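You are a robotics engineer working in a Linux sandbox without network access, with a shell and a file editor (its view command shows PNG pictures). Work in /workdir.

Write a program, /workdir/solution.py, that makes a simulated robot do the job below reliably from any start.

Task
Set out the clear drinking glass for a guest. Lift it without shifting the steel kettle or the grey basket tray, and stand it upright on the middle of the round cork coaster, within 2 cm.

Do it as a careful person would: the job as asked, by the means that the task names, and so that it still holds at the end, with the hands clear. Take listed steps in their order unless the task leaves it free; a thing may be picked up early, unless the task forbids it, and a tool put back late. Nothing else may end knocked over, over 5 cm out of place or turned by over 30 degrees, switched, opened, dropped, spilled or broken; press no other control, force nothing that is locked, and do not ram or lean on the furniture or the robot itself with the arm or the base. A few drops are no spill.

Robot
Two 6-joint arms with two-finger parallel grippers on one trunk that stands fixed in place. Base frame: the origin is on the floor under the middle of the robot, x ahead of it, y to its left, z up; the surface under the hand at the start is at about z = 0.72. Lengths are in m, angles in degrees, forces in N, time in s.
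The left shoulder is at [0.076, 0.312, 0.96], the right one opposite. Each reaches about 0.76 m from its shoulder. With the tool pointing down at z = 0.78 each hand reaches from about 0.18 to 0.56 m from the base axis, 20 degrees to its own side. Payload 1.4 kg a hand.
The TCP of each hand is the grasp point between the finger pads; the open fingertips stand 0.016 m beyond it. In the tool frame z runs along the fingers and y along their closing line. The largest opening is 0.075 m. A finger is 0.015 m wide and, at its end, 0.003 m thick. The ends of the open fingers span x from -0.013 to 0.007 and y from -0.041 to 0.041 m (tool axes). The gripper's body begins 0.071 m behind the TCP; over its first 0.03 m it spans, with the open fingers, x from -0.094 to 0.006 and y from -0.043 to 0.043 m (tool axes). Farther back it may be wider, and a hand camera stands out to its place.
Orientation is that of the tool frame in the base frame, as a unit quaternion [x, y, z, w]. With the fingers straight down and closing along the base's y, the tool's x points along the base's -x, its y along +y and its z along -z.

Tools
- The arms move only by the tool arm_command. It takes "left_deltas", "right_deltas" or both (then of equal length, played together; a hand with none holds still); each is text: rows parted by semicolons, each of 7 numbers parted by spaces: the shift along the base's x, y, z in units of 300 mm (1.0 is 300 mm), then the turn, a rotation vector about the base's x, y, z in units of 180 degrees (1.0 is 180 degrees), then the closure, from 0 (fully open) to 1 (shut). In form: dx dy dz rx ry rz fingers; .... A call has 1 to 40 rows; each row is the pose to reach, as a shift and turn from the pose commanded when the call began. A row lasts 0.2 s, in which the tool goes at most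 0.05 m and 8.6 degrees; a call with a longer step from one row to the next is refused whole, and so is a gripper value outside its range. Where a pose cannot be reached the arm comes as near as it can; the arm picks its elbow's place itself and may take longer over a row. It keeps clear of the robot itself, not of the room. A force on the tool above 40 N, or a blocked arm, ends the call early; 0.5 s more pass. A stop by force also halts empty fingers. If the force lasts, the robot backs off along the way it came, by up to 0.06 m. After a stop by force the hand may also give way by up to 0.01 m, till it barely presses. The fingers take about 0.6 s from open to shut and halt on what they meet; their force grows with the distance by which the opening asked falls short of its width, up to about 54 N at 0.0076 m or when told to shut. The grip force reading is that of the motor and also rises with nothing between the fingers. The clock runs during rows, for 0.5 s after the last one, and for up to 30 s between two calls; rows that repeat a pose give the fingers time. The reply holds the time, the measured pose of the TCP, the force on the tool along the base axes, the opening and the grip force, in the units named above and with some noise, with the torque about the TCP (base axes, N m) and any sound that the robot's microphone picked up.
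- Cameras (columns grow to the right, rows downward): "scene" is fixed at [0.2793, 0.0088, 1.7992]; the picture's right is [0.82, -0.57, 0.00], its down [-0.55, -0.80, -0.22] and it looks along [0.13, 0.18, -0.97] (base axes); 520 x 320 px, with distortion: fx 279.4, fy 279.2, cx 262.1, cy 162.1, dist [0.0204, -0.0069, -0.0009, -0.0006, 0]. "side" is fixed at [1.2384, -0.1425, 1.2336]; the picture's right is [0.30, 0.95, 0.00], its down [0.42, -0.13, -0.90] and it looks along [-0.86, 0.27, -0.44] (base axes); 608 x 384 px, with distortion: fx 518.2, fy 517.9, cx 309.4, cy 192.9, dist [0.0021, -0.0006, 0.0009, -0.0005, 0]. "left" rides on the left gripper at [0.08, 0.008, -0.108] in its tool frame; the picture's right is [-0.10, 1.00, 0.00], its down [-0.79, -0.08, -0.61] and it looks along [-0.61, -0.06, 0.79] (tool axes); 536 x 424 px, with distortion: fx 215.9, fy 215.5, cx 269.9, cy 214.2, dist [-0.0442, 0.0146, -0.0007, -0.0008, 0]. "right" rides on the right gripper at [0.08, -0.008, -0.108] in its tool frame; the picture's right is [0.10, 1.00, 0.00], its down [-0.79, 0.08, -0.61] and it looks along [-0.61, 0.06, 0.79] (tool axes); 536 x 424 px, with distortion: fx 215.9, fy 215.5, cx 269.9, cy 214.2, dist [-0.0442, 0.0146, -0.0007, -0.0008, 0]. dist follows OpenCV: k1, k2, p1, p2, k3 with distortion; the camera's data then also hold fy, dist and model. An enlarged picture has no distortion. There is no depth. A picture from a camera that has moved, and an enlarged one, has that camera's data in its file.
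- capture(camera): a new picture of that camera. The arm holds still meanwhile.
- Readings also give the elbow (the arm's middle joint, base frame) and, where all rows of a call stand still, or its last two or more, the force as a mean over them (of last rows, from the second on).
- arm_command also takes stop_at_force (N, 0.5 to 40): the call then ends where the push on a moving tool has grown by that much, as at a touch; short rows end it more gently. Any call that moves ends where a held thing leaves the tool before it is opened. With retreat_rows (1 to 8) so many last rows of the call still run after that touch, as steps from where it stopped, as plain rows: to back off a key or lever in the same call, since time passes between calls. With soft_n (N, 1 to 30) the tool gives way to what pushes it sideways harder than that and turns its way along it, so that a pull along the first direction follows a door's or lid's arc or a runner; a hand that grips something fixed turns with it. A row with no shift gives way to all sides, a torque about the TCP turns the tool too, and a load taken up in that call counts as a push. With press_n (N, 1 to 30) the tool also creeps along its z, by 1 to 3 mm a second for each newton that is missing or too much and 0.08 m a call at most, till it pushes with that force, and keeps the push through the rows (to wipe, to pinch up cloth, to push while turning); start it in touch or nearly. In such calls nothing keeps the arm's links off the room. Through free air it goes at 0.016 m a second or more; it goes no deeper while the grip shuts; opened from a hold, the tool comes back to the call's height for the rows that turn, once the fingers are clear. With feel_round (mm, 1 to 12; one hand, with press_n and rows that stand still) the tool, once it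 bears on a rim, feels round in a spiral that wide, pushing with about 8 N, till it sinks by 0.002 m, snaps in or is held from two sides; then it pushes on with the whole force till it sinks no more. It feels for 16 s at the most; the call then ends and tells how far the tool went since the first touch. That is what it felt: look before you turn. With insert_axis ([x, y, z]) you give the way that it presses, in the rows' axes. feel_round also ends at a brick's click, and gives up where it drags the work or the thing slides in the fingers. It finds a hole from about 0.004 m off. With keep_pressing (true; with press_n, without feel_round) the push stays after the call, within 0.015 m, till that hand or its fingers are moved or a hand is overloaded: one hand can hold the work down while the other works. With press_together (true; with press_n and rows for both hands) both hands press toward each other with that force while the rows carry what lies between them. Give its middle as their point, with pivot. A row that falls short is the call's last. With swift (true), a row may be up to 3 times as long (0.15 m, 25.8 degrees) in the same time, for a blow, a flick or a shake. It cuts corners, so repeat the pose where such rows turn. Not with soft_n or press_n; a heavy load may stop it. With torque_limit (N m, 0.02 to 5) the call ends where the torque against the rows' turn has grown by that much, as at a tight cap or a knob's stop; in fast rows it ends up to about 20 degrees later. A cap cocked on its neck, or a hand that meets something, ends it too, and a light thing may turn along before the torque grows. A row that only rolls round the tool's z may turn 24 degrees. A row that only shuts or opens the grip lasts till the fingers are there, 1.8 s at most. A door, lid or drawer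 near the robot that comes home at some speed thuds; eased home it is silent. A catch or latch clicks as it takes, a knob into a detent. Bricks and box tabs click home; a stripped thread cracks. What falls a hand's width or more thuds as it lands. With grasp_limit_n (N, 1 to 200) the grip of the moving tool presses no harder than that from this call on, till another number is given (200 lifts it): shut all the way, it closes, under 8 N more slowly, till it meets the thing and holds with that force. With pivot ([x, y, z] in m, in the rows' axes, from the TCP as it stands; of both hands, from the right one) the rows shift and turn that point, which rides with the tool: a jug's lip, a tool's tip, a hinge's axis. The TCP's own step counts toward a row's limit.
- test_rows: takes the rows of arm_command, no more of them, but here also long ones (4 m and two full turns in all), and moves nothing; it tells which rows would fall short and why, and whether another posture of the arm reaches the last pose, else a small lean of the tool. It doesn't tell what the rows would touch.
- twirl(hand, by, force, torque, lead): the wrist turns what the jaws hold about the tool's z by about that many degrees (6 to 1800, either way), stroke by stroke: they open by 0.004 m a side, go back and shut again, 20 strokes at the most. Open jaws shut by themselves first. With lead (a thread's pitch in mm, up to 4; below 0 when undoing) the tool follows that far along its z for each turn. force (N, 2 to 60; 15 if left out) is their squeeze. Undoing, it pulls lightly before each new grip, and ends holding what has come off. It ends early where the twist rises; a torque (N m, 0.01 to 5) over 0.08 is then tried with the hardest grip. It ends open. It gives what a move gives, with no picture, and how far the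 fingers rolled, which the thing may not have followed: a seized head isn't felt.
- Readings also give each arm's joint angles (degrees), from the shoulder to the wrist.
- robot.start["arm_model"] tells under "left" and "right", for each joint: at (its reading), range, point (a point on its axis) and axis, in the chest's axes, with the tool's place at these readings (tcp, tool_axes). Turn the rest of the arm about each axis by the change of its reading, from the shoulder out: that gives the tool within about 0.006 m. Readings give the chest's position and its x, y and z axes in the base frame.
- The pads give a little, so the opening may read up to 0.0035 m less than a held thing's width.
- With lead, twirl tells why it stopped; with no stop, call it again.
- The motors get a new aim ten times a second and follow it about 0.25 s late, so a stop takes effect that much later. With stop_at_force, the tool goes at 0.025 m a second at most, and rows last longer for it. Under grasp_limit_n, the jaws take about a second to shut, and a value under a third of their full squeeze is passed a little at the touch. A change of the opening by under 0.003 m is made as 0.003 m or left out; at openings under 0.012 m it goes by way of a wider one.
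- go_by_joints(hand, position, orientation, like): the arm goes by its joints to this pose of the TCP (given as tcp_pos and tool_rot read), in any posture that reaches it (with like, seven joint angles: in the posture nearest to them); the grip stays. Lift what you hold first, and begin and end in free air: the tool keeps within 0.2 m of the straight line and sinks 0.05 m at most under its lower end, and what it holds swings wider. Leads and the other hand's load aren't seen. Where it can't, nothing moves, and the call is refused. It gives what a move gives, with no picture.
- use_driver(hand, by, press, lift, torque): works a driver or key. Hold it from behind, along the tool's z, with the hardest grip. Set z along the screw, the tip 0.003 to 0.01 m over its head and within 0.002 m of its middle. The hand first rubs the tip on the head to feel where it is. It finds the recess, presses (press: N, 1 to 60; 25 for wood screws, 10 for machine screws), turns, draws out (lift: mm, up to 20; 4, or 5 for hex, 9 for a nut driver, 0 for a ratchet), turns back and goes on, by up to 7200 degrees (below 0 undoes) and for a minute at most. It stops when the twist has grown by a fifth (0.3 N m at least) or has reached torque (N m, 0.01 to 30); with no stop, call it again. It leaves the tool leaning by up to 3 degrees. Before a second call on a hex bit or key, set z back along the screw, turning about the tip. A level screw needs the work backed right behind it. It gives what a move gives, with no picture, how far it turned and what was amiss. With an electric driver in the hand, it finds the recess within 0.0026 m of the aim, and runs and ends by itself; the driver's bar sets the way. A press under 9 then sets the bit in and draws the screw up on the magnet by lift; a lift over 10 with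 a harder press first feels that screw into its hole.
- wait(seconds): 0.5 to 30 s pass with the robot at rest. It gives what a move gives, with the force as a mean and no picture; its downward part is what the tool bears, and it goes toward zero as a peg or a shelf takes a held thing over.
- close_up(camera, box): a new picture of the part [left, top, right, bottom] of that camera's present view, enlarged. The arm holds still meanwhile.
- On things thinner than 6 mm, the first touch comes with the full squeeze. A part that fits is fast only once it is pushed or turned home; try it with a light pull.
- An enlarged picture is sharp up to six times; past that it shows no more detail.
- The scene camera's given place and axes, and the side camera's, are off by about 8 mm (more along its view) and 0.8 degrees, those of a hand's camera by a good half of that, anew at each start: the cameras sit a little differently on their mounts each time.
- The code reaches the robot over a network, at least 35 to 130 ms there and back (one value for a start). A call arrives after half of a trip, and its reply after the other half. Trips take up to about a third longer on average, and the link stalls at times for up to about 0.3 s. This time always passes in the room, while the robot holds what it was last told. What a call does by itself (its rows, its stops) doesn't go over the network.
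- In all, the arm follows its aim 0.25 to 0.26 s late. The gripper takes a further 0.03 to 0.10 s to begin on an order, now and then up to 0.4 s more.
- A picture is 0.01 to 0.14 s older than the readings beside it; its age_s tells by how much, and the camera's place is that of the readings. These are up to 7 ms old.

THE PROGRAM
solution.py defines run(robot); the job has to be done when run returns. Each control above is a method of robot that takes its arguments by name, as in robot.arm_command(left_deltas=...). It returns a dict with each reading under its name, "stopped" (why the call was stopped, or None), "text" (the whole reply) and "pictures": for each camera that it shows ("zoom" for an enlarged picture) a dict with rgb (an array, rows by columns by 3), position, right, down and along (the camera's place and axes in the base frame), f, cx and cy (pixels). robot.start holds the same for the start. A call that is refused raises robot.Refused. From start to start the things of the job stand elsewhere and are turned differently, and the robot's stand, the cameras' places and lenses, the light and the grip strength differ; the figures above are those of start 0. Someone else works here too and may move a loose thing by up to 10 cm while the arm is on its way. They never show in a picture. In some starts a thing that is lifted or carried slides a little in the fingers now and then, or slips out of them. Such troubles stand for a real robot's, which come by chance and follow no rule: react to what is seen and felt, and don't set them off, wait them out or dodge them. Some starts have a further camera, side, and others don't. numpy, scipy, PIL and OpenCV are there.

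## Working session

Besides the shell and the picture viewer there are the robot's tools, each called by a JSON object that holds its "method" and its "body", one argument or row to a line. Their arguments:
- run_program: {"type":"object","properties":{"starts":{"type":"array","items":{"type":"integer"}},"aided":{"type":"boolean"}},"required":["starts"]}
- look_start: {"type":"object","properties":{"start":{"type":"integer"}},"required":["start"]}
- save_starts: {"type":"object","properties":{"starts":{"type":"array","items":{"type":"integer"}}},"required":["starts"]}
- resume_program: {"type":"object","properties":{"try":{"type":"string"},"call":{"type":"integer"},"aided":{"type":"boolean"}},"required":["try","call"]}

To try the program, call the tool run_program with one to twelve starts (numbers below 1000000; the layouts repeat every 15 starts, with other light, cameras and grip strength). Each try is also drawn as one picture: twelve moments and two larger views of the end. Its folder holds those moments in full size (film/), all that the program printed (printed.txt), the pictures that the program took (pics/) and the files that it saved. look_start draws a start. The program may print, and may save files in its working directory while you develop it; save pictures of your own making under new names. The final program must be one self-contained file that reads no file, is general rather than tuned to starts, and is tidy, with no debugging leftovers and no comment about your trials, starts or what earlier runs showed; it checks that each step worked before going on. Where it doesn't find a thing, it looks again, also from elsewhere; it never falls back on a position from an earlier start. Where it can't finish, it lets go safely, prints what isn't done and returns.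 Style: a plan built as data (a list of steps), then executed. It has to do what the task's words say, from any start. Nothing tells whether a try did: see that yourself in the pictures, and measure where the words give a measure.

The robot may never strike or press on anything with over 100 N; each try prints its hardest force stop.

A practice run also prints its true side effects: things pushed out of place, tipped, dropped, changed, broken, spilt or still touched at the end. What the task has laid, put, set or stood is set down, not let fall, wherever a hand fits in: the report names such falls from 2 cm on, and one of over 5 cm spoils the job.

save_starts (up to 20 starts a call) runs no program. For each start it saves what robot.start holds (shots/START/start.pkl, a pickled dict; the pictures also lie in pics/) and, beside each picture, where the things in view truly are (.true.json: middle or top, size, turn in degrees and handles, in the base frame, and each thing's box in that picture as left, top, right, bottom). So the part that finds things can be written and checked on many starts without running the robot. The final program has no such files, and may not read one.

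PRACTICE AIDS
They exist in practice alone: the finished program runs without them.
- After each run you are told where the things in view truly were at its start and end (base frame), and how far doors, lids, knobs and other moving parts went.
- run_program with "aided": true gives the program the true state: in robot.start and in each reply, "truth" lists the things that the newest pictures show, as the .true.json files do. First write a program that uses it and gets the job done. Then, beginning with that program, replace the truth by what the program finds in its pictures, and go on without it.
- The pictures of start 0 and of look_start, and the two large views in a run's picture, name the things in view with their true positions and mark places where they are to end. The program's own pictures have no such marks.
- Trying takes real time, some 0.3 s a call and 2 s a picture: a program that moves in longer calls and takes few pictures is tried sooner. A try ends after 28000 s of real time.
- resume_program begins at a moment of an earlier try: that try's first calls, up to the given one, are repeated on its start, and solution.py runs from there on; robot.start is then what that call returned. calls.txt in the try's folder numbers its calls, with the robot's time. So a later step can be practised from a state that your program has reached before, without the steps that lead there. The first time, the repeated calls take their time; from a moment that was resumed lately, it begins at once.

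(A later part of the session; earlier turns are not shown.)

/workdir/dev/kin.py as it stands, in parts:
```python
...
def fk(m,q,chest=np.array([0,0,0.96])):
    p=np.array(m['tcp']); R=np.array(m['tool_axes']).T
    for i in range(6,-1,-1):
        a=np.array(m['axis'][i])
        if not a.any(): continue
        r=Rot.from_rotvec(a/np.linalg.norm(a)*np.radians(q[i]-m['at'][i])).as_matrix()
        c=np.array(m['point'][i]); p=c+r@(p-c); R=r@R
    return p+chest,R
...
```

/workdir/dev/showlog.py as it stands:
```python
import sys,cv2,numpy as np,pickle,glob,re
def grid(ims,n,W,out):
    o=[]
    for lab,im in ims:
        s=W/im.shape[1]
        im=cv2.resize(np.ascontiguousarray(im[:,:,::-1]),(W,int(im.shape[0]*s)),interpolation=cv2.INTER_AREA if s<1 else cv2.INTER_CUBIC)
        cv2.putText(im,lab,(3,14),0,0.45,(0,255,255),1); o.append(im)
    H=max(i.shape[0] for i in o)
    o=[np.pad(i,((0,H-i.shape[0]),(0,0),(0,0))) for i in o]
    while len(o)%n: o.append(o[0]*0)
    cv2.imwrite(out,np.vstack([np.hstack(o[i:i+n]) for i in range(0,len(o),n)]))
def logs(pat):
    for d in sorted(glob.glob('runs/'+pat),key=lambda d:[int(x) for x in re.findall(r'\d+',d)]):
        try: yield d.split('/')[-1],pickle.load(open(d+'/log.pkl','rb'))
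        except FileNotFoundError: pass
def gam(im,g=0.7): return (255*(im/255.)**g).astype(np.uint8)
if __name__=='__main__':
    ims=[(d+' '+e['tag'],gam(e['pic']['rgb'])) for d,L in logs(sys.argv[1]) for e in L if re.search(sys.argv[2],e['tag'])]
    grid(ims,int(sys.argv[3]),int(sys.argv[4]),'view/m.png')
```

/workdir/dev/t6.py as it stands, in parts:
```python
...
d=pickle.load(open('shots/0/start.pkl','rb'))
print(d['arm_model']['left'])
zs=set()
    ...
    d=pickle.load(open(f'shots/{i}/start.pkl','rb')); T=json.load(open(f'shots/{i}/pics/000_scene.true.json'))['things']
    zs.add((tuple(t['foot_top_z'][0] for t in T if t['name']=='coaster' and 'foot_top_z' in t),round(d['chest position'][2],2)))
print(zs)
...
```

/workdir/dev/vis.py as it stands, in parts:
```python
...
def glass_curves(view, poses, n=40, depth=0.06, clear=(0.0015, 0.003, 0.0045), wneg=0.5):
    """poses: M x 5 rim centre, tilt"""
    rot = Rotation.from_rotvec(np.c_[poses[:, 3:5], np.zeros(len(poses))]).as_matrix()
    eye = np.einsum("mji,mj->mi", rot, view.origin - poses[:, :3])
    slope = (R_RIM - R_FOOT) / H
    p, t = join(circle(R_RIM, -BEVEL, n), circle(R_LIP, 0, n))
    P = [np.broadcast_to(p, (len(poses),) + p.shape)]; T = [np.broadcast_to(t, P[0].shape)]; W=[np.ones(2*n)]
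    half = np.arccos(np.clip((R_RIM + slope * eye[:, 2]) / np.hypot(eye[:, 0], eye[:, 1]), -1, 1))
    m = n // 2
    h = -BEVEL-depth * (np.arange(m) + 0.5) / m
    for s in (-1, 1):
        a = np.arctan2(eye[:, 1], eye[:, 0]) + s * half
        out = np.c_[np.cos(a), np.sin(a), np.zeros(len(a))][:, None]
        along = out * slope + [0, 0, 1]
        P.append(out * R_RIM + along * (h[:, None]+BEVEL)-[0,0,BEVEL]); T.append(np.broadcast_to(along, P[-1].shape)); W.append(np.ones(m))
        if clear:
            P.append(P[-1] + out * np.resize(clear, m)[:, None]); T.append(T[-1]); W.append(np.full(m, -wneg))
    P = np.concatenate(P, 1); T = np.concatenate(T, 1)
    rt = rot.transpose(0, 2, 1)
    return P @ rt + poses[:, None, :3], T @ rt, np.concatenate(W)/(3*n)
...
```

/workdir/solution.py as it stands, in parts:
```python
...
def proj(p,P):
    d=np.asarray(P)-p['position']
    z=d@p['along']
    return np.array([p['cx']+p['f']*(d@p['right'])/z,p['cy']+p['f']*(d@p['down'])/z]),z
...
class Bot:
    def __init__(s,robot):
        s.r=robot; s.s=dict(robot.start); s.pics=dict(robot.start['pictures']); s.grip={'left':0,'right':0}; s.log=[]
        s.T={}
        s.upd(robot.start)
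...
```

View /workdir/view/m.png

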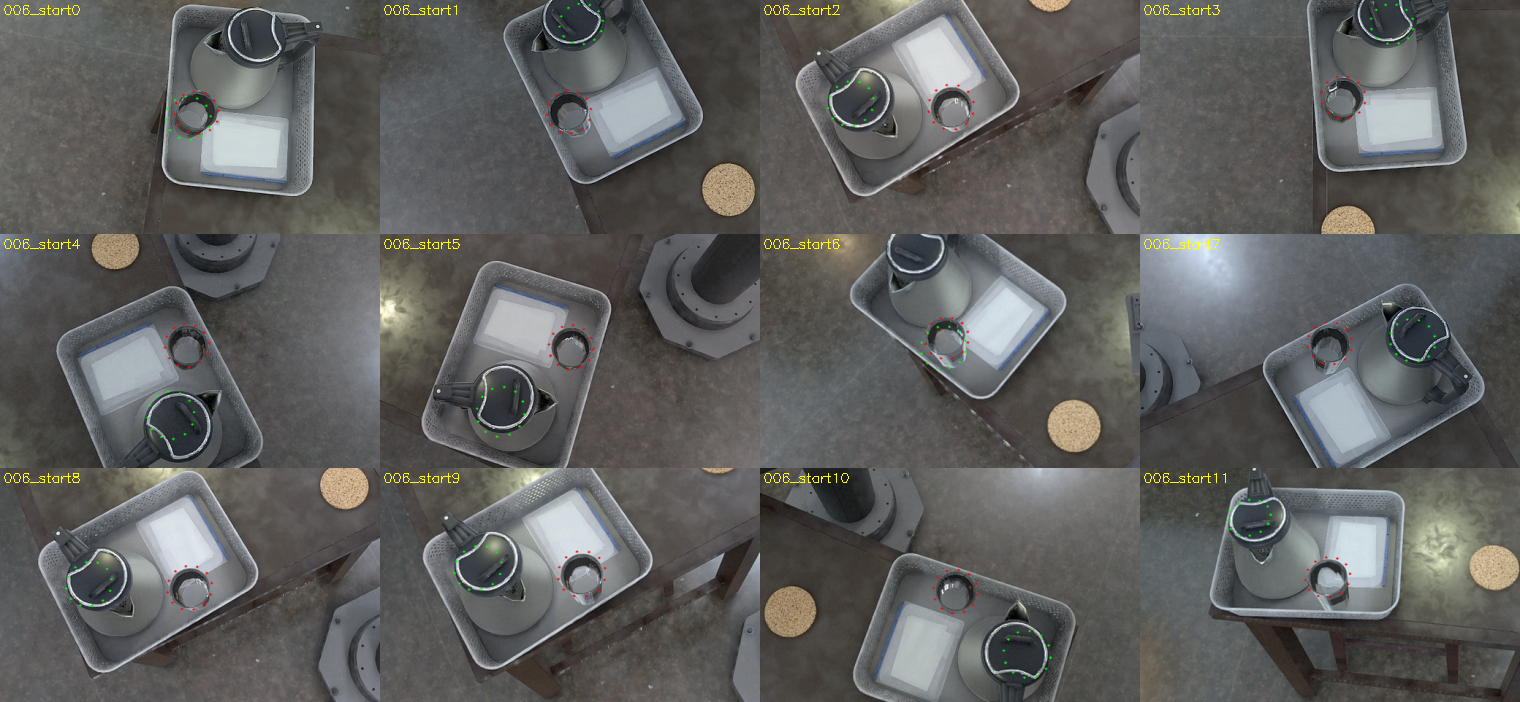

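```bash
cd /workdir; cat > dev/main.py <<'E'
"""Take the drinking glass out of the tray and stand it on the middle of the cork coaster."""
import copy
from collections import namedtuple

import cv2
import numpy as np
from scipy.spatial.transform import Rotation

UP = np.array([0.0, 0.0, 1.0])

# Sizes of the things, in metres.
TABLE_Z = 0.72
GLASS_HEIGHT, RIM_RADIUS, LIP_RADIUS, FOOT_RADIUS, RIM_BEVEL = 0.108, 0.036, 0.0345, 0.0265, 0.0008
COASTER_RADIUS, COASTER_HEIGHT = 0.05, 0.006
TRAY_HALF, TRAY_CORNER, TRAY_HEIGHT = np.array([0.1355, 0.176]), 0.04, 0.069

# Outline of a finger as its hand's camera sees it: tool axes, y counted from the jaw's face.
FINGER = np.array([[-0.0378, 0.0008, -0.0202], [-0.006, -0.0004, 0.016], [0.0056, -0.0004, 0.0159],
                   [0.0076, 0.0013, 0.0128], [0.007, 0.006, -0.0115], [0.0081, 0.0209, -0.0495]])
FINGER_SAMPLES = (20, 8, 2, 14, 16)

PITCHES = (30, 35, 40, 45)
GRIP_DEPTH = 0.032


class Setback(Exception):
    """A step did not work out; the job has to be looked at and planned afresh."""


def length(vector):
    return float(np.linalg.norm(vector))


def unit(vector):
    return vector / length(vector)


def flat(vector):
    return np.array([vector[0], vector[1], 0.0])


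def at_height(point, z):
    return np.array([point[0], point[1], z])


# ---------------------------------------------------------------- pictures and model fitting

class View:
    """An undistorted picture with its camera's pose and a map of its edges."""

    def __init__(self, picture):
        self.origin = np.array(picture["position"], float)
        self.axes = np.array([picture["right"], picture["down"], picture["along"]], float)
        self.f = float(picture["f"])
        self.centre = np.array([picture["cx"], picture["cy"]], float)
        self.rgb = np.ascontiguousarray(picture["rgb"])
        if "dist" in picture:
            lens = np.array([[self.f, 0, picture["cx"]], [0, picture.get("fy", self.f), picture["cy"]], [0, 0, 1]])
            ideal = lens.copy()
            ideal[1, 1] = self.f
            self.rgb = cv2.undistort(self.rgb, lens, np.array(picture["dist"], float), None, ideal)
        self.size = np.array(self.rgb.shape[1::-1])
        tone = cv2.GaussianBlur(np.log(self.rgb.astype(np.float32).mean(2) + 15), (0, 0), 0.9)
        gx, gy = (cv2.Sobel(tone, cv2.CV_32F, *order, scale=1 / 8) for order in ((1, 0), (0, 1)))
        slope = np.hypot(gx, gy) + 1e-6
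        self.edges = {0: np.dstack([gx * gx - gy * gy, 2 * gx * gy]) / (slope * (slope + 0.04))[..., None]}

    def posed(self, origin, axes):
        view = copy.copy(self)
        view.origin, view.axes = origin, axes
        return view

    def project(self, points):
        local = (np.asarray(points) - self.origin) @ self.axes.T
        return self.centre + self.f * local[..., :2] / np.maximum(local[..., 2:], 1e-3)

    def on_plane(self, pixels, z):
        xy = (np.asarray(pixels, float) - self.centre) / self.f
        rays = np.concatenate([xy, np.ones_like(xy[..., :1])], -1) @ self.axes
        return self.origin + rays * (z - self.origin[2]) / np.minimum(rays[..., 2:], -1e-3)

    def pixels(self, size, point):
        """How many pixels a thing of this size covers at the point."""
        return size * self.f / length(point - self.origin)

    def box(self, point, radius):
        """The part of the picture that shows a ball of this radius round the point."""
        middle = self.project(point)
        half = radius * self.f / max((point - self.origin) @ self.axes[2], 0.05)
        half = min(half, self.size.min() / 2)
        middle = np.clip(middle, half, self.size - half)
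        return [int(value) for value in (*(middle - half), *(middle + half))]

    def support(self, points, tangents, blur):
        """How well an edge runs through each point along its tangent, from -1 to 1."""
        blur = max(round(blur, 1), 0.1)
        if blur not in self.edges:
            self.edges[blur] = cv2.GaussianBlur(self.edges[0], (0, 0), blur)
        pixels = self.project(points)
        tx, ty = np.moveaxis(self.project(points + 1e-3 * tangents) - pixels, -1, 0)
        edge = sample(self.edges[blur], pixels)
        return -(edge[..., 0] * (tx * tx - ty * ty) + edge[..., 1] * 2 * tx * ty) / (tx * tx + ty * ty + 1e-12)


def sample(image, pixels):
    return cv2.remap(image, pixels.astype(np.float32), None, cv2.INTER_LINEAR)


def circle(radius, z, count):
    angle = (np.arange(count) + 0.5) * 2 * np.pi / count
    cos, sin, zero = np.cos(angle), np.sin(angle), np.zeros(count)
    return np.c_[radius * cos, radius * sin, zero + z], np.c_[-sin, cos, zero]


def segment(start, end, count):
    along = np.subtract(end, start)
    return start + np.outer((np.arange(count) + 0.5) / count, along), np.tile(unit(along), (count, 1))


def join(*curves):
    return tuple(np.concatenate(part) for part in zip(*curves))


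def scatter(score, start, spans, count, keep):
    """The best few of many poses strewn round the start."""
    poses = start + np.random.default_rng(0).uniform(-1, 1, (count, len(spans))) @ spans
    scores = np.concatenate([score(part) for part in np.array_split(poses, 1 + count // 3000)])
    return poses[np.argsort(-scores)[:keep]]


def climb(score, poses, spans, rounds, tries=16, shrink=0.85):
    """Improve each pose by ever smaller random steps; gives the poses and scores, best first."""
    rng = np.random.default_rng(0)
    for count in range(rounds):
        steps = rng.normal(size=(len(poses), tries, len(spans))) * shrink ** count
        steps *= rng.random(steps.shape) < 0.6
        steps[:, 0] = 0
        moved = poses[:, None] + steps @ spans
        scores = score(moved.reshape(-1, poses.shape[1])).reshape(len(poses), tries)
        poses = moved[np.arange(len(poses)), scores.argmax(1)]
    order = np.argsort(-scores.max(1))
    return poses[order], scores.max(1)[order]


def sight_axes(view, point):
    """Sideways, upward and lengthwise of the line of sight to the point."""
    along = unit(point - view.origin)
    side = unit(np.cross(along, UP))
    return np.array([side, np.cross(side, along), along])


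# ---------------------------------------------------------------- finding things

class Glass(namedtuple("Glass", "rim axis")):
    """The middle of the glass's rim and the direction from its foot to there."""

    @property
    def foot(self):
        return self.rim - GLASS_HEIGHT * self.axis

    @property
    def lean(self):
        return np.degrees(np.arccos(np.clip(self.axis[2], -1, 1)))


def turn_between(start, end):
    return Rotation.align_vectors([end], [start])[0]


def glass_outline(view, poses, upright, count):
    """Points, tangents and weights of the rim and flanks, for poses of rim centre and tilt from upright."""
    axes = (upright * Rotation.from_rotvec(np.c_[poses[:, 3:], np.zeros(len(poses))])).as_matrix()
    eye = np.einsum("mji,mj->mi", axes, view.origin - poses[:, :3])
    taper = (RIM_RADIUS - FOOT_RADIUS) / GLASS_HEIGHT
    rim = join(circle(RIM_RADIUS, -RIM_BEVEL, count), circle(LIP_RADIUS, 0, count))
    points, tangents = ([np.broadcast_to(part, (len(poses),) + part.shape)] for part in rim)
    weights = [np.ones(2 * count)]
    spread = np.arccos(np.clip((RIM_RADIUS + taper * eye[:, 2]) / np.hypot(eye[:, 0], eye[:, 1]), -1, 1))
    depths = 0.06 * (np.arange(count // 2)[:, None] + 0.5) / (count // 2)
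    for sign in (-1, 1):
        angle = np.arctan2(eye[:, 1], eye[:, 0]) + sign * spread
        outward = np.c_[np.cos(angle), np.sin(angle), np.zeros(len(poses))][:, None]
        along = outward * taper + UP
        flank = outward * RIM_RADIUS - along * depths - RIM_BEVEL * UP
        beside = flank + outward * np.resize([0.0015, 0.003, 0.0045], depths.shape)
        points += [flank, beside]
        tangents += [np.broadcast_to(along, flank.shape)] * 2
        weights += [np.ones(len(depths)), np.full(len(depths), -0.5)]
    back = axes.transpose(0, 2, 1)
    return (np.concatenate(points, 1) @ back + poses[:, None, :3], np.concatenate(tangents, 1) @ back,
            np.concatenate(weights) / (3 * count))


def fit_glass(view, guess, reach, tilt=0.08):
    """The glass within reach of the guess in a hand camera's view, and how well it fits."""
    upright = turn_between(UP, guess.axis)
    sight = sight_axes(view, guess.rim)

    def score(blur, count, strict=True):
        def rate(poses):
            points, tangents, weights = glass_outline(view, poses, upright, count)
            weights = weights if strict else weights.clip(0)
            support = view.support(points, tangents, view.pixels(blur, guess.rim))
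            return support @ weights - 0.01 * ((poses[:, 3:] / max(tilt, 0.1)) ** 2).sum(1)
        return rate

    def spans(across, depth, turn):
        block = np.eye(5) * turn
        block[:3, :3] = sight * [[across], [across], [depth]]
        return block

    count = int(8000 * max(1, (reach / 0.03) ** 2))
    poses = scatter(score(0.003, 24, False), np.r_[guess.rim, 0, 0], spans(reach, max(reach, 0.02), tilt), count, 40)
    poses, _ = climb(score(0.0013, 32, False), poses, spans(0.003, 0.008, 0.03), 8, shrink=0.75)
    poses = scatter(score(0.0005, 48), poses[0], spans(0.003, 0.02, 0.04), 4000, 40)
    poses, _ = climb(score(0.0004, 48), poses, spans(0.0006, 0.003, 0.012), 8)
    poses, scores = climb(score(0.0002, 96), poses[:6], spans(0.0003, 0.0012, 0.005), 12, 24)
    return Glass(poses[0, :3], (upright * Rotation.from_rotvec([*poses[0, 3:], 0])).apply(UP)), scores[0]


def fit_rim(view, guess, reach):
    """The rim of the standing glass as the overhead camera sees it, and how well it fits."""
    def score(blur, count):
        points, tangents = join(circle(RIM_RADIUS, 0, count), circle(RIM_RADIUS - 0.0025, 0, count))
        return lambda poses: view.support(points + poses[:, None], tangents, view.pixels(blur, guess)).mean(1)

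    poses = scatter(score(0.002, 16), guess, np.diag([reach, reach, 0]), 2000 + int(8e5 * reach ** 2), 60)
    poses, scores = climb(score(0.0007, 40), poses, np.diag([0.002, 0.002, 0.006]), 8, shrink=0.75)
    return view.on_plane(view.project(poses[0]), guess[2]), scores[0]


def fit_tray(view):
    """The middle and heading of the tray's rim in the overhead view, and how well it fits."""
    def score(blur, count):
        corners, tangents = circle(TRAY_CORNER, 0, 2 * count + 2)
        inner = np.r_[TRAY_HALF - TRAY_CORNER, 0]
        curves = [(corners + np.sign(corners) * inner, tangents)]
        for sign in (-1, 1):
            curves.append(segment([sign * TRAY_HALF[0], -inner[1], 0], [sign * TRAY_HALF[0], inner[1], 0], count))
            curves.append(segment([-inner[0], sign * TRAY_HALF[1], 0], [inner[0], sign * TRAY_HALF[1], 0], count))
        points, tangents = join(*curves)

        def rate(poses):
            back = Rotation.from_rotvec(-poses[:, 3:] * UP).as_matrix()
            return view.support(points @ back + poses[:, None, :3], tangents @ back, blur).mean(1)
        return rate

    rim_z = TABLE_Z + TRAY_HEIGHT
    poses = scatter(score(3, 7), np.array([0.55, 0, rim_z, 0]), np.diag([0.4, 0.7, 0, np.pi / 2]), 150000, 60)
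    poses, _ = climb(score(1.5, 21), poses, np.diag([0.008, 0.008, 0.008, 0.05]), 10)
    poses, scores = climb(score(0.6, 21), poses, np.diag([0.002, 0.002, 0.004, 0.01]), 10)
    return view.on_plane(view.project(poses[0, :3]), rim_z), poses[0, 3], scores[0]


def cork_map(view):
    """Near 1 where the picture has the colour of cork, near -1 elsewhere."""
    red, _, blue = cv2.GaussianBlur(view.rgb.astype(np.float32), (0, 0), 1.2).transpose(2, 0, 1)
    return np.tanh(((red - blue) / (red + blue + 20) - 0.14) / 0.05)


def fit_coaster(view, guess, reach, glass=None):
    """The middle of the coaster's top within reach of the guess, and the share of its edge that fits."""
    cork = cork_map(view)
    if glass is not None:
        turn = turn_between(UP, glass.axis)
        hull = np.r_[turn.apply(circle(RIM_RADIUS + 0.003, 0, 24)[0]) + glass.rim,
                     turn.apply(circle(FOOT_RADIUS + 0.005, -0.002, 24)[0]) + glass.foot]
        cv2.fillConvexPoly(cork, cv2.convexHull(view.project(hull).astype(np.int32)), 0)
    outward = circle(1, 0, 48)[0]
    near = outward @ (view.origin - guess) > COASTER_RADIUS
    edge = outward * COASTER_RADIUS - COASTER_HEIGHT * np.outer(near, UP)

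    def score(gap):
        def rate(poses):
            inside, outside = (sample(cork, view.project(poses[:, None] + edge + outward * offset))
                               for offset in (-gap, gap))
            return np.minimum(inside, -outside).mean(1)
        return rate

    poses = scatter(score(0.01), guess, np.diag([reach, reach, 0]), 2000 + int(5e4 * reach ** 2), 20)
    sight = sight_axes(view, poses[0])
    poses, _ = climb(score(0.005), poses, sight * [[0.004], [0.004], [0.008]], 10)
    poses, _ = climb(score(0.002), poses, sight * [[0.001], [0.001], [0.004]], 12)
    return poses[0], score(0.004)(poses[:1])[0]


def fit_camera(views):
    """How far a hand's camera sits from its given place, from (view in tool axes, opening) of its fingers."""
    outlines = []
    for view, opening in views:
        sides = [(FINGER + [0, opening / 2, 0]) * [1, sign, 1] for sign in (-1, 1)]
        first = 0 if opening > 0.01 else 2
        outlines.append((view, *join(*(segment(side[i], side[i + 1], FINGER_SAMPLES[i])
                                       for side in sides for i in range(first, len(FINGER_SAMPLES))))))

    def score(blur):
        return lambda shifts: np.mean([view.support(points - shifts[:, None], tangents, blur).mean(1)
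                                       for view, points, tangents in outlines], 0)

    axes = views[0][0].axes
    shifts = scatter(score(3), np.zeros(3), axes * [[0.012], [0.012], [0.022]], 8000, 30)
    shifts, _ = climb(score(1.5), shifts, axes * [[0.001], [0.001], [0.002]], 10)
    shifts, scores = climb(score(0.6), shifts[:5], axes * [[0.0003], [0.0003], [0.001]], 14)
    return shifts[0], scores[0]


# ---------------------------------------------------------------- the arms

class Arm:
    """One arm with its gripper and camera.

    The joints give, so the hand is turned a few degrees from its reading. `slack` holds that turn as
    the camera last saw it, and `rotation` is the reading with the slack added.
    """

    def __init__(self, robot, side):
        self.robot, self.side = robot, side
        self.closure = 0.0
        self.slack = Rotation.identity()
        self.read(robot.start)
        view = View(robot.start["pictures"][side])
        self.given_camera = view.posed(self.rotation.inv().apply(view.origin - self.position),
                                       view.axes @ self.rotation.as_matrix())
        self.camera_shift = np.zeros(3)
        self.finger_views = []
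        model = robot.start["arm_model"][side]
        joints = np.array(model["point"]) + robot.start["chest position"]
        self.base, self.shoulder_z = flat(joints[0]), joints[1, 2]
        self.shoulder_out = length(flat(joints[1] - joints[0]))
        self.span = length(joints[3] - joints[1]) + length(joints[4] - joints[3])
        self.wrist = np.array(model["tool_axes"]) @ (np.array(model["point"][4]) - model["tcp"])

    def read(self, reply):
        self.position = np.array(reply[f"{self.side}_tcp_pos"])
        self.reading = Rotation.from_quat(reply[f"{self.side}_tool_rot"])
        self.opening = reply[f"{self.side}_width"]

    @property
    def rotation(self):
        return self.reading * self.slack

    @property
    def ahead(self):
        """The level direction in which the fingers point."""
        return unit(np.cross(self.rotation.apply([0, 1, 0]), UP))

    def facing(self, point, pitch):
        """The tool turned toward the point, with the fingers pitched forward from straight down."""
        way = point - self.base
        return Rotation.from_euler("ZY", [np.arctan2(way[1], way[0]), np.radians(180 - pitch)])

    def spare_reach(self, points, pitch):
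        """How much farther out than the points the TCP can go at this pitch."""
        back, _, rise = Rotation.from_euler("y", 180 - pitch, degrees=True).apply(self.wrist)
        rise = points[..., 2] + rise - self.shoulder_z
        reach = self.shoulder_out + np.sqrt(self.span ** 2 - rise ** 2) - back
        return reach - np.linalg.norm((points - self.base)[..., :2], axis=-1)

    def move(self, position, rotation=None, step=0.03, settle=2, **options):
        """Go straight to the pose, easing in and out; gives the reason if the move was stopped."""
        shift = position - self.position
        turn = np.zeros(3) if rotation is None else (rotation * self.rotation.inv()).as_rotvec()
        count = int(np.ceil(max(length(shift) / step, length(turn) / np.radians(5), 2)))
        times = np.minimum(np.arange(1, count + settle + 1) / count, 1)
        rows = [[*(share * shift / 0.3), *(share * turn / np.pi), self.closure] for share in times ** 2 * (3 - 2 * times)]
        text = ";".join(" ".join(f"{value:.5f}" for value in row) for row in rows)
        reply = self.robot.arm_command(**{f"{self.side}_deltas": text}, **options)
        self.read(reply)
        return reply["stopped"]

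    def go(self, position, rotation=None, **options):
        stopped = self.move(position, rotation, **options)
        if stopped:
            raise Setback(f"the {self.side} arm was stopped ({stopped})")

    def set_grip(self, closure, **options):
        self.closure = closure
        self.move(self.position, **options)

    def posed(self, view):
        """The view from where this hand's camera really is, as far as that is known."""
        turn = self.rotation
        return view.posed(self.position + turn.apply(self.given_camera.origin + self.camera_shift),
                          self.given_camera.axes @ turn.as_matrix().T)

    def look(self, point=None, radius=None):
        """A picture from the hand: of the surroundings of the point, or else the whole view."""
        if point is None:
            view = View(self.robot.capture(camera=self.side)["pictures"][self.side])
        else:
            box = self.posed(self.given_camera).box(point, radius)
            view = View(self.robot.close_up(camera=self.side, box=box)["pictures"]["zoom"])
        self.reading = Rotation.from_matrix(view.axes.T @ self.given_camera.axes)
        self.position = view.origin - self.reading.apply(self.given_camera.origin)
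        return self.posed(view)

    def calibrate(self):
        """Add a picture of the fingers, and work out from all of them where the camera sits."""
        view = self.look(self.position + self.rotation.apply([0, 0, -0.012]), 0.055)
        self.finger_views.append((view.posed(self.given_camera.origin, self.given_camera.axes), self.opening))
        self.camera_shift, score = fit_camera(self.finger_views)
        return score

    def level(self, glass):
        """Learn the slack from a glass that stands upright; gives that glass as it then lies from the hand."""
        turn = turn_between(glass.axis, UP)
        self.slack = self.reading.inv() * turn * self.rotation
        return Glass(self.position + turn.apply(glass.rim - self.position), UP)

    def park(self):
        outward = np.array([1, np.sign(self.base[1]), 0]) / np.sqrt(2)
        place = at_height(self.base + 0.25 * outward, TABLE_Z + 0.3)
        if length(place - self.position) > 0.03:
            self.go(place, self.facing(place, 20), settle=0)


# ---------------------------------------------------------------- the job

Leg = namedtuple("Leg", "arm pitch goal on_coaster")
Step = namedtuple("Step", "name action arguments")


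class Job:
    def __init__(self, robot):
        self.robot = robot
        self.arms = [Arm(robot, side) for side in ("left", "right")]
        self.tray = self.tray_heading = self.coaster = self.rim = None
        self.glass = self.grasp = self.target = None
        self.bias = np.zeros(3)

    def overhead(self):
        return View(self.robot.capture(camera="scene")["pictures"]["scene"])

    def overhead_close(self, whole, point, radius):
        return View(self.robot.close_up(camera="scene", box=whole.box(point, radius))["pictures"]["zoom"])

    def survey(self):
        for arm in self.arms:
            arm.park()
        whole = self.overhead()
        self.tray, self.tray_heading, score = fit_tray(whole)
        self.coaster, score = fit_coaster(whole, np.array([0.5, 0, TABLE_Z + COASTER_HEIGHT]), 0.6)
        self.coaster = whole.on_plane(whole.project(self.coaster), TABLE_Z + COASTER_HEIGHT)
        guess = at_height(self.tray, TABLE_Z + GLASS_HEIGHT)
        self.rim, score = fit_rim(self.overhead_close(whole, guess, 0.22), guess, 0.18)

    def pitch_for(self, arm, *places):
        points = np.array([at_height(place, TABLE_Z + height) for place in places for height in (0.08, 0.17)])
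        return next((pitch for pitch in PITCHES if arm.spare_reach(points, pitch).min() > 0.025), None)

    def route(self):
        direct = [Leg(arm, self.pitch_for(arm, self.rim, self.coaster), self.coaster, True) for arm in self.arms]
        direct = [leg for leg in direct if leg.pitch]
        if direct:
            return [min(direct, key=lambda leg: leg.pitch)]
        first, second = sorted(self.arms, key=lambda arm: length(flat(self.rim) - arm.base))
        turn = Rotation.from_rotvec(self.tray_heading * UP)
        coaster = turn.inv().apply(self.coaster - self.tray)[:2]
        low, high = np.minimum(-TRAY_HALF, coaster - COASTER_RADIUS), np.maximum(TRAY_HALF, coaster + COASTER_RADIUS)
        spots = np.stack(np.meshgrid(*(np.arange(a, b, 0.005) for a, b in zip(low, high))), -1).reshape(-1, 2)
        places = turn.apply(np.c_[spots, np.zeros(len(spots))]) + at_height(self.tray, TABLE_Z + 0.17)
        room = np.min([np.minimum(spots - low, high - spots).min(1) - 0.06,
                       np.linalg.norm((np.abs(spots) - TRAY_HALF).clip(0), axis=1) - 0.06,
                       np.linalg.norm(spots - coaster, axis=1) - 0.1,
                       *(arm.spare_reach(places, PITCHES[-1]) - 0.025 for arm in self.arms)], 0)
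        spot = at_height(places[room.argmax()], TABLE_Z)
        return [Leg(first, self.pitch_for(first, self.rim, spot) or PITCHES[-1], spot, False),
                Leg(second, self.pitch_for(second, spot, self.coaster) or PITCHES[-1], self.coaster, True)]

    def see_standing(self, arm, guess, reach):
        glass, score = fit_glass(arm.look(guess - 0.015 * UP, 0.06 + reach), Glass(guess, UP), reach)
        if score < 0.25:
            raise Setback("the hand camera does not see the glass where it was")
        self.glass = arm.level(glass)

    def see_held(self, arm):
        guess = self.held(arm)
        glass, score = fit_glass(arm.look(guess.rim - 0.025 * guess.axis, 0.075), guess, 0.02)
        if score < 0.2:
            raise Setback("the glass is not seen in the hand")
        self.hold(arm, glass)

    def hold(self, arm, glass):
        back = arm.rotation.inv()
        self.grasp = Glass(back.apply(glass.rim - arm.position), back.apply(glass.axis))

    def held(self, arm):
        return Glass(arm.position + arm.rotation.apply(self.grasp.rim), arm.rotation.apply(self.grasp.axis))

    def stand_off(self, leg, rim, back, height):
        arm = leg.arm
        arm.go(rim - back * unit(flat(rim) - arm.base) + height * UP, arm.facing(rim, leg.pitch))

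    def approach(self, leg):
        arm = leg.arm
        self.stand_off(leg, self.rim, 0.1, 0.1)
        for closure in (1, 0):
            arm.set_grip(closure)
            arm.calibrate()
        self.see_standing(arm, self.rim, 0.06)
        self.stand_off(leg, self.glass.rim, 0.04, 0.04)
        arm.calibrate()
        self.see_standing(arm, self.glass.rim, 0.02)

    def straddle(self, leg):
        arm = leg.arm
        for back, height, slack in ((0.033, 0.025, 0.002), (0.033, -0.016, 0.002), (0.017, -0.025, 0.0015), (0, -GRIP_DEPTH, 0.004)):
            for _ in range(3):
                arm.go(self.glass.rim - back * arm.ahead + height * UP, step=0.015)
                self.see_standing(arm, self.glass.rim, 0.015)
                miss = self.glass.rim - back * arm.ahead + height * UP - arm.position
                if abs(miss @ np.cross(UP, arm.ahead)) < slack and length(miss) < 0.007:
                    break
        self.bias = flat(self.glass.rim - self.rim)

    def grip(self, leg):
        arm = leg.arm
        self.hold(arm, self.glass)
        arm.set_grip(1)
        if not 0.06 < arm.opening < 0.074:
            raise Setback("the fingers did not close on the glass")

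    def lift(self, leg):
        arm = leg.arm
        arm.go(arm.position + 0.095 * UP, step=0.015)
        self.see_held(arm)

    def carry(self, leg):
        arm = leg.arm
        self.target = leg.goal + self.bias
        self.target[2] += self.glass.foot[2] - TABLE_Z - 0.003
        self.bring(leg, self.held(arm).foot[2] - self.target[2])

    def bring(self, leg, height):
        """Bring the held glass's foot to this height over the target."""
        arm = leg.arm
        heading = turn_between(arm.ahead, unit(flat(self.target) - arm.base))
        turn = heading * turn_between(self.held(arm).axis, UP) * arm.rotation
        arm.go(self.target + height * UP - turn.apply(self.grasp.foot), turn, step=0.02)

    def line_up(self, leg):
        arm = leg.arm
        for height in (0.05, 0.025, 0.012):
            self.bring(leg, height)
            self.see_held(arm)
            if leg.on_coaster:
                self.target, score = fit_coaster(arm.look(), self.target, 0.15, self.held(arm))

    def set_down(self, leg):
        arm = leg.arm
        self.bring(leg, 0.008)
        arm.move(arm.position - 0.03 * UP, step=0.003, stop_at_force=8)
        self.see_held(arm)

    def let_go(self, leg):
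        arm = leg.arm
        rim = self.held(arm).rim
        arm.set_grip(0)
        self.see_standing(arm, rim, 0.02)
        side = np.cross(UP, arm.ahead)
        arm.go(arm.position + side * (side @ (self.glass.rim - arm.position)))
        arm.go(arm.position + 0.07 * UP - 0.035 * arm.ahead, step=0.012)
        self.see_standing(arm, self.glass.rim, 0.02)
        if leg.on_coaster:
            fit_coaster(arm.look(), self.target, 0.15, self.glass)
        arm.go(arm.position + 0.06 * UP - 0.06 * arm.ahead)
        arm.park()
        whole = self.overhead()
        guess = at_height(leg.goal, leg.goal[2] + GLASS_HEIGHT)
        self.rim, score = fit_rim(self.overhead_close(whole, guess, 0.15), guess, 0.1)

    def plan(self):
        return [Step(action.__name__, action, (leg,)) for leg in self.route()
                for action in (self.approach, self.straddle, self.grip, self.lift, self.carry, self.line_up,
                               self.set_down, self.let_go)]


def run(robot):
    job = Job(robot)
    try:
        job.survey()
        for step in job.plan():
            step.action(*step.arguments)
    except Setback as setback:
        print("Not done:", setback)
E
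cat > dev/wrap.py <<'E'


# ======== dev wrapper ========
import pickle as _pk, sys as _sys, time as _time, traceback as _tb
_LOG=[]
def _where():
    f=_sys._getframe(2); n=[]
    while f:
        if isinstance(f.f_locals.get('self'),Job): n.append(f.f_code.co_name)
        f=f.f_back
    return '/'.join(n[::-1])
def _vd(v): return dict(rgb=v.rgb,position=v.origin,right=v.axes[0],down=v.axes[1],along=v.axes[2],f=v.f,cx=v.centre[0],cy=v.centre[1])
def _plain(x):
    if isinstance(x,View): return _vd(x)
    if isinstance(x,(tuple,list)): return [_plain(y) for y in x]
    if isinstance(x,Rotation): return x.as_quat()
    if isinstance(x,Arm): return x.side
    if isinstance(x,dict): return {k:_plain(v) for k,v in x.items()}
    return x
_JOB=[]
def _arms():
    return {a.side:dict(p=a.position.copy(),read=a.reading.as_quat(),slack=a.slack.as_rotvec(),w=a.opening,shift=a.camera_shift) for a in _JOB[0].arms} if _JOB else {}
def _hook(name):
    fn=globals()[name]
    def w(*a,**k):
        t=_time.process_time(); r=fn(*a,**k)
        _LOG.append(dict(kind=name,where=_where(),args=_plain(a),kw=_plain(k),out=_plain(r),arms=_arms(),cpu=_time.process_time()-t)); return r
    globals()[name]=w
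for _n in [n for n in list(globals()) if n.startswith('fit_')]: _hook(_n)
_ji=Job.__init__
def _init(s,r): _ji(s,r); _JOB[:]=[s]
Job.__init__=_init
class _Proxy:
    def __init__(s,r): s._r=r; s.start=r.start; s.Refused=r.Refused; s.n=0
    def __getattr__(s,n):
        def call(**k):
            o=getattr(s._r,n)(**k); s.n+=1
            _LOG.append(dict(kind=n,n=s.n,where=_where(),kw=k,out={a:b for a,b in o.items() if a not in('pictures',)})); return o
        return call
_run=run
def run(robot):
    try: _run(_Proxy(robot))
    finally: _pk.dump(_LOG,open('log.pkl','wb'))
E
cat > dev/build.sh <<'E'
cd /workdir; cat dev/main.py dev/wrap.py > solution.py; python3 -c "import solution"
E
sh dev/build.sh
```

```text
(no output)
```

{"method": "run_program", "body": {
  "starts": [0],
  "aided": true
}}

```text
start 0: the program ran to its end; ended at 31 s after 27 calls; force stops 0; side effects: kettle is still touched; picture: runs/007_start0/film.png
truly, at the start (base frame, m): drinking glass middle [0.589, 0.121, 0.777], turned -35.0 degrees; coaster top [0.455, -0.117, 0.726], turned -77.0 degrees; steel kettle middle [0.743, 0.154, 0.814], turned -28.0 degrees; coaster middle [0.455, -0.117, 0.723], turned -77.0 degrees; left zip lip middle [0.569, 0.017, 0.726], turned -41.0 degrees; middle zip lip middle [0.613, -0.022, 0.726], turned -41.0 degrees; right zip lip middle [0.658, -0.061, 0.726], turned -41.0 degrees; clear zip bag middle [0.655, 0.025, 0.729]; paper napkin middle [0.653, 0.022, 0.725], its own corners [[0.584, 0.028, 0.724], [0.678, -0.043, 0.725], [0.722, 0.016, 0.725], [0.628, 0.087, 0.725]], 100% lying open; paper napkin middle [0.663, 0.025, 0.724], its own corners [[0.595, 0.041, 0.724], [0.678, -0.043, 0.724], [0.731, 0.01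, 0.724], [0.647, 0.093, 0.724]], 100% lying open
truly, at the end (base frame, m): drinking glass middle [0.628, 0.118, 0.777], turned -36.0 degrees; coaster top [0.455, -0.117, 0.726], turned -77.0 degrees; steel kettle middle [0.801, 0.139, 0.814], turned -23.0 degrees; grey basket tray middle [0.723, 0.097, 0.754], turned -41.0 degrees; clear zip bag middle [0.692, 0.02, 0.729]; paper napkin middle [0.7, 0.02, 0.724], its own corners [[0.633, 0.037, 0.724], [0.715, -0.048, 0.724], [0.768, 0.003, 0.724], [0.686, 0.088, 0.724]], 100% lying open; paper napkin middle [0.691, 0.017, 0.725], its own corners [[0.621, 0.024, 0.724], [0.714, -0.049, 0.725], [0.76, 0.009, 0.725], [0.667, 0.082, 0.725]], 100% lying open; left zip lip middle [0.606, 0.013, 0.726], turned -42.0 degrees; middle zip lip middle [0.65, -0.026, 0.726], turned -42.0 degrees; kettle lid middle [0.783, 0.147, 0.899], turned to -0.0 degrees (shut 0.0, open 82.0); right zip lip middle [0.694, -0.066, 0.726], turned -42.0 degrees; right bag zip middle [0.694, -0.066, 0.724], turned -42.0 degrees; kettle switch middle [0.873, 0.109, 0.905], turned to 0.0 degrees (shut 0.0, open 14.0); coaster middle [0.455, -0.117, 0.723], turned -77.0 degrees
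truly, parts that move: kettle lid turns from 0 (shut) to 82 (open) degrees: -0 at the start, -0 to -0 on the way, -0 at the end; kettle switch turns from 0 (shut) to 14 (open) degrees: 0 at the start, 0 to 0 on the way, 0 at the end
Not done: the hand camera does not see the glass where it was
```

View /workdir/runs/007_start0/film.png

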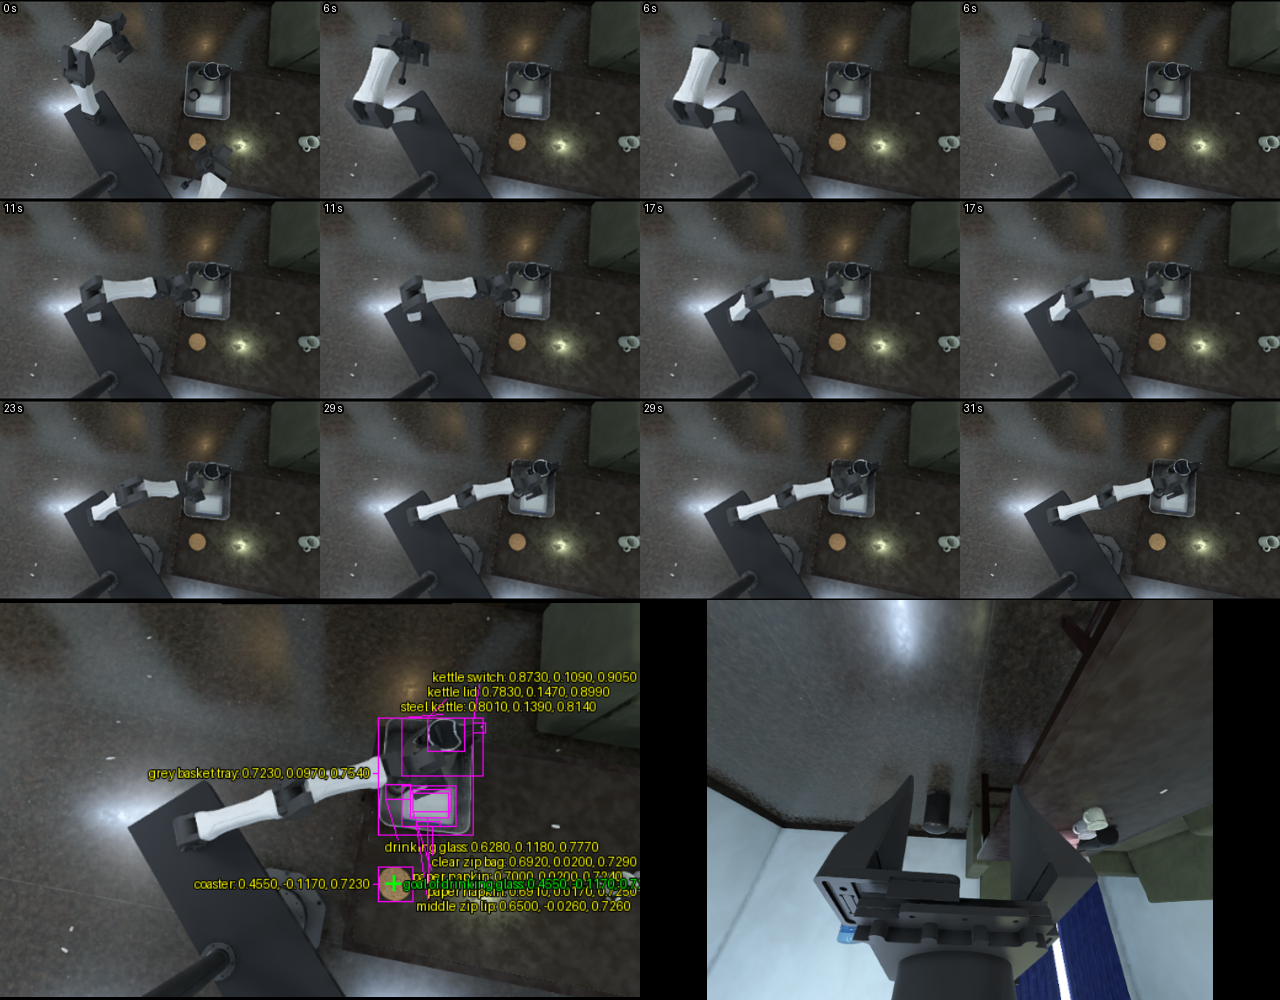

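```bash
cd /workdir; cat > dev/rep.py <<'E'
import sys,pickle,glob,re,numpy as np,cv2
sys.path.insert(0,'dev')
from main import *
from showlog import grid,logs
np.set_printoptions(suppress=True,linewidth=200)
mm=lambda x:np.round(np.array(x)*1000,1).tolist()
def dots(v,im,P,col):
    for u,w in v.project(P.reshape(-1,3)):
        if abs(u)<5000 and abs(w)<5000: cv2.circle(im,(int(u*16),int(w*16)),16,col,-1,cv2.LINE_AA,4)
def pic(e):
    k=e['kind']
    if k=='fit_camera':
        v=View(e['args'][0][-1][0]); w=e['args'][0][-1][1]
    else: v=View(e['args'][0])
    im=(255*(v.rgb/255.)**0.7).astype(np.uint8)
    if k=='fit_glass':
        rim,ax=e['out'][0]
        P,T,W=glass_outline(v,np.r_[rim,0,0][None],turn_between(UP,ax),24); dots(v,im,P[0][W>0],(255,0,0))
        dots(v,im,turn_between(UP,ax).apply(circle(FOOT_RADIUS,0,16)[0])+rim-ax*GLASS_HEIGHT,(0,255,0))
    if k=='fit_rim': dots(v,im,circle(.04,0,16)[0]+e['out'][0],(255,0,0))
    if k=='fit_coaster': dots(v,im,circle(.05,0,32)[0]+e['out'][0],(0,0,255))
    if k=='fit_camera':
        for s in(-1,1): dots(v,im,(FINGER+[0,w/2,0])*[1,s,1]-e['out'][0],(255,0,0))
    return im
def line(e):
    k=e['kind']; o=e['out']; wh=e['where']
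    if k=='arm_command':
        h='left' if 'left_deltas' in e['kw'] else 'right'
        last=np.array(e['kw'][h+'_deltas'].split(';')[-1].split(),float)
        return f"{e['n']} {wh} {h[0]} d{mm(last[:3]*.3)} r{np.round(last[3:6]*180,1).tolist()} -> {mm(o[h+'_tcp_pos'])} F{o[h+'_force']} w{o[h+'_width']} g{o[h+'_grip_force']} {o['stopped'] or ''}"
    if not k.startswith('fit_'): return None
    s=f"   {k} {o[-1]:.2f} "
    if k in('fit_glass',):
        v=e['args'][0]; h=min(e['arms'],key=lambda h:length(e['arms'][h]['p']-v['position'])); a=e['arms'][h]
        R=Rotation.from_quat(a['read'])*Rotation.from_rotvec(a['slack']); rim,ax=o[0]
        y=R.apply([0,1,0]); u=unit(np.cross(y,UP)); B=np.array([u,np.cross(UP,u),UP])
        s+=f"rim{mm(rim)} rel{mm(B@(rim-a['p']))} lean{np.round(np.degrees(B@ax)[:2],1).tolist()} slack{np.round(np.degrees(a['slack']),1).tolist()}"
    else: s+=str(mm(o[0]))
    return s
if __name__=='__main__':
    ims=[]
    for d,L in logs(sys.argv[1]):
        for i,e in enumerate(L):
            if re.search(sys.argv[2],e['where']+' '+e['kind']):
                l=line(e)
                if l and 'q' not in sys.argv[3:]: print(l)
                if e['kind'].startswith('fit_'): ims.append((f"{d.split('_')[1][5:]} {e['where'][:22]} {e['out'][-1]:.2f}",pic(e)))
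    if ims:
        n=int(np.ceil(np.sqrt(len(ims)*1.3))); grid(ims,n,min(536,1600//n),'view/m.png')
E
python3 dev/rep.py '007*' .
```

```text
1 survey l d[-93.0, -52.3, 98.3] r[6.8, -18.9, 44.2] -> [240.1, 478.5, 1020.5] F[2.5, 1.3, 1.3] w0.0749 g0.0 
2 survey r d[-112.6, -296.1, 99.2] r[-8.4, -19.0, -44.6] -> [234.4, -475.2, 1018.3] F[-0.2, 1.4, -1.7] w0.0749 g0.0 
   fit_tray 0.71 [686.3, 103.0, 789.0]
   fit_coaster 0.00 [364.9, -528.1, 726.0]
   fit_rim 0.64 [588.2, 118.0, 828.0]
5 approach/stand_off l d[253.6, -328.0, -92.5] r[3.3, -15.2, -62.9] -> [488.8, 151.3, 928.6] F[-2.7, 1.3, -1.0] w0.0749 g0.0 
6 approach l d[0.0, 0.0, 0.0] r[0.0, 0.0, 0.0] -> [490.4, 149.9, 929.1] F[1.2, 0.5, 0.5] w0.0 g39.2 
   fit_camera 0.57 [1.5, -1.6, 1.5]
8 approach l d[0.0, 0.0, 0.0] r[0.0, 0.0, 0.0] -> [490.5, 150.0, 929.0] F[0.1, 0.5, -0.1] w0.0749 g0.1 
   fit_camera 0.55 [1.7, -1.5, 1.4]
   fit_glass 0.61 rim[594.1, 119.1, 826.2] rel[107.4, 2.6, -102.7] lean[-0.2, 0.7] slack[0.0, 0.0, 0.0]
11 approach/stand_off l d[65.1, -16.9, -63.0] r[-0.5, 0.0, -0.5] -> [552.8, 131.0, 866.4] F[-4.4, 0.6, -1.2] w0.0749 g0.2 
   fit_camera 0.58 [1.7, -1.5, 1.4]
   fit_glass 0.58 rim[595.8, 121.1, 827.1] rel[43.3, 4.1, -38.9] lean[-0.0, -0.5] slack[-0.5, 0.2, 0.4]
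14 straddle l d[11.0, 0.3, -13.9] r[0.0, 0.0, 0.0] -> [563.7, 131.7, 853.1] F[-5.6, 1.8, 0.1] w0.0749 g0.1 
   fit_glass 0.57 rim[595.6, 120.9, 827.7] rel[33.3, -0.5, -25.1] lean[-0.0, -0.1] slack[-0.2, 0.2, 0.1]
16 straddle l d[0.1, -0.6, -41.1] r[0.0, 0.0, 0.0] -> [568.1, 129.8, 816.9] F[-0.5, -0.9, 2.6] w0.0749 g0.1 
   fit_glass 0.51 rim[595.8, 119.9, 828.3] rel[29.2, -1.0, 11.8] lean[0.0, -0.0] slack[-0.1, 0.2, 0.1]
18 straddle l d[11.2, -4.8, -13.2] r[0.0, 0.0, 0.0] -> [575.5, 127.2, 799.3] F[-5.4, 1.3, 1.4] w0.0749 g0.0 
   fit_glass 0.53 rim[636.6, 112.2, 821.5] rel[62.3, 5.0, 22.5] lean[5.8, -1.6] slack[-0.1, 0.2, 0.1]
20 straddle l d[42.3, -8.2, 3.6] r[0.0, 0.0, 0.0] -> [620.1, 116.9, 805.0] F[-6.5, 1.8, 0.6] w0.0749 g0.0 
   fit_glass 0.49 rim[659.8, 95.6, 811.2] rel[43.9, -7.6, 6.6] lean[6.6, -2.8] slack[1.3, -5.6, -0.8]
22 straddle l d[22.2, -15.0, -13.0] r[0.0, 0.0, 0.0] -> [644.0, 101.7, 804.2] F[-11.0, 1.9, 3.5] w0.0749 g0.0 
   fit_glass 0.38 rim[691.1, 96.2, 795.4] rel[46.0, 9.7, -8.6] lean[6.1, 3.9] slack[3.6, -12.3, -2.5]
24 straddle l d[47.4, -5.6, -35.0] r[0.0, 0.0, 0.0] -> [675.8, 96.2, 799.9] F[-2.4, -2.1, 4.0] w0.0749 g0.1 
   fit_glass 0.33 rim[677.5, 101.6, 818.6] rel[-0.6, 5.7, 18.9] lean[-8.9, -0.2] slack[0.9, -18.4, 0.4]
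26 straddle l d[4.1, 4.7, -13.3] r[0.0, 0.0, 0.0] -> [684.2, 96.7, 796.6] F[-3.0, -0.7, 6.4] w0.0749 g0.1 
   fit_glass 0.18 rim[662.5, 112.9, 820.8] rel[-26.0, 7.7, 24.5] lean[5.4, -1.8] slack[1.0, -9.5, 0.2]
```

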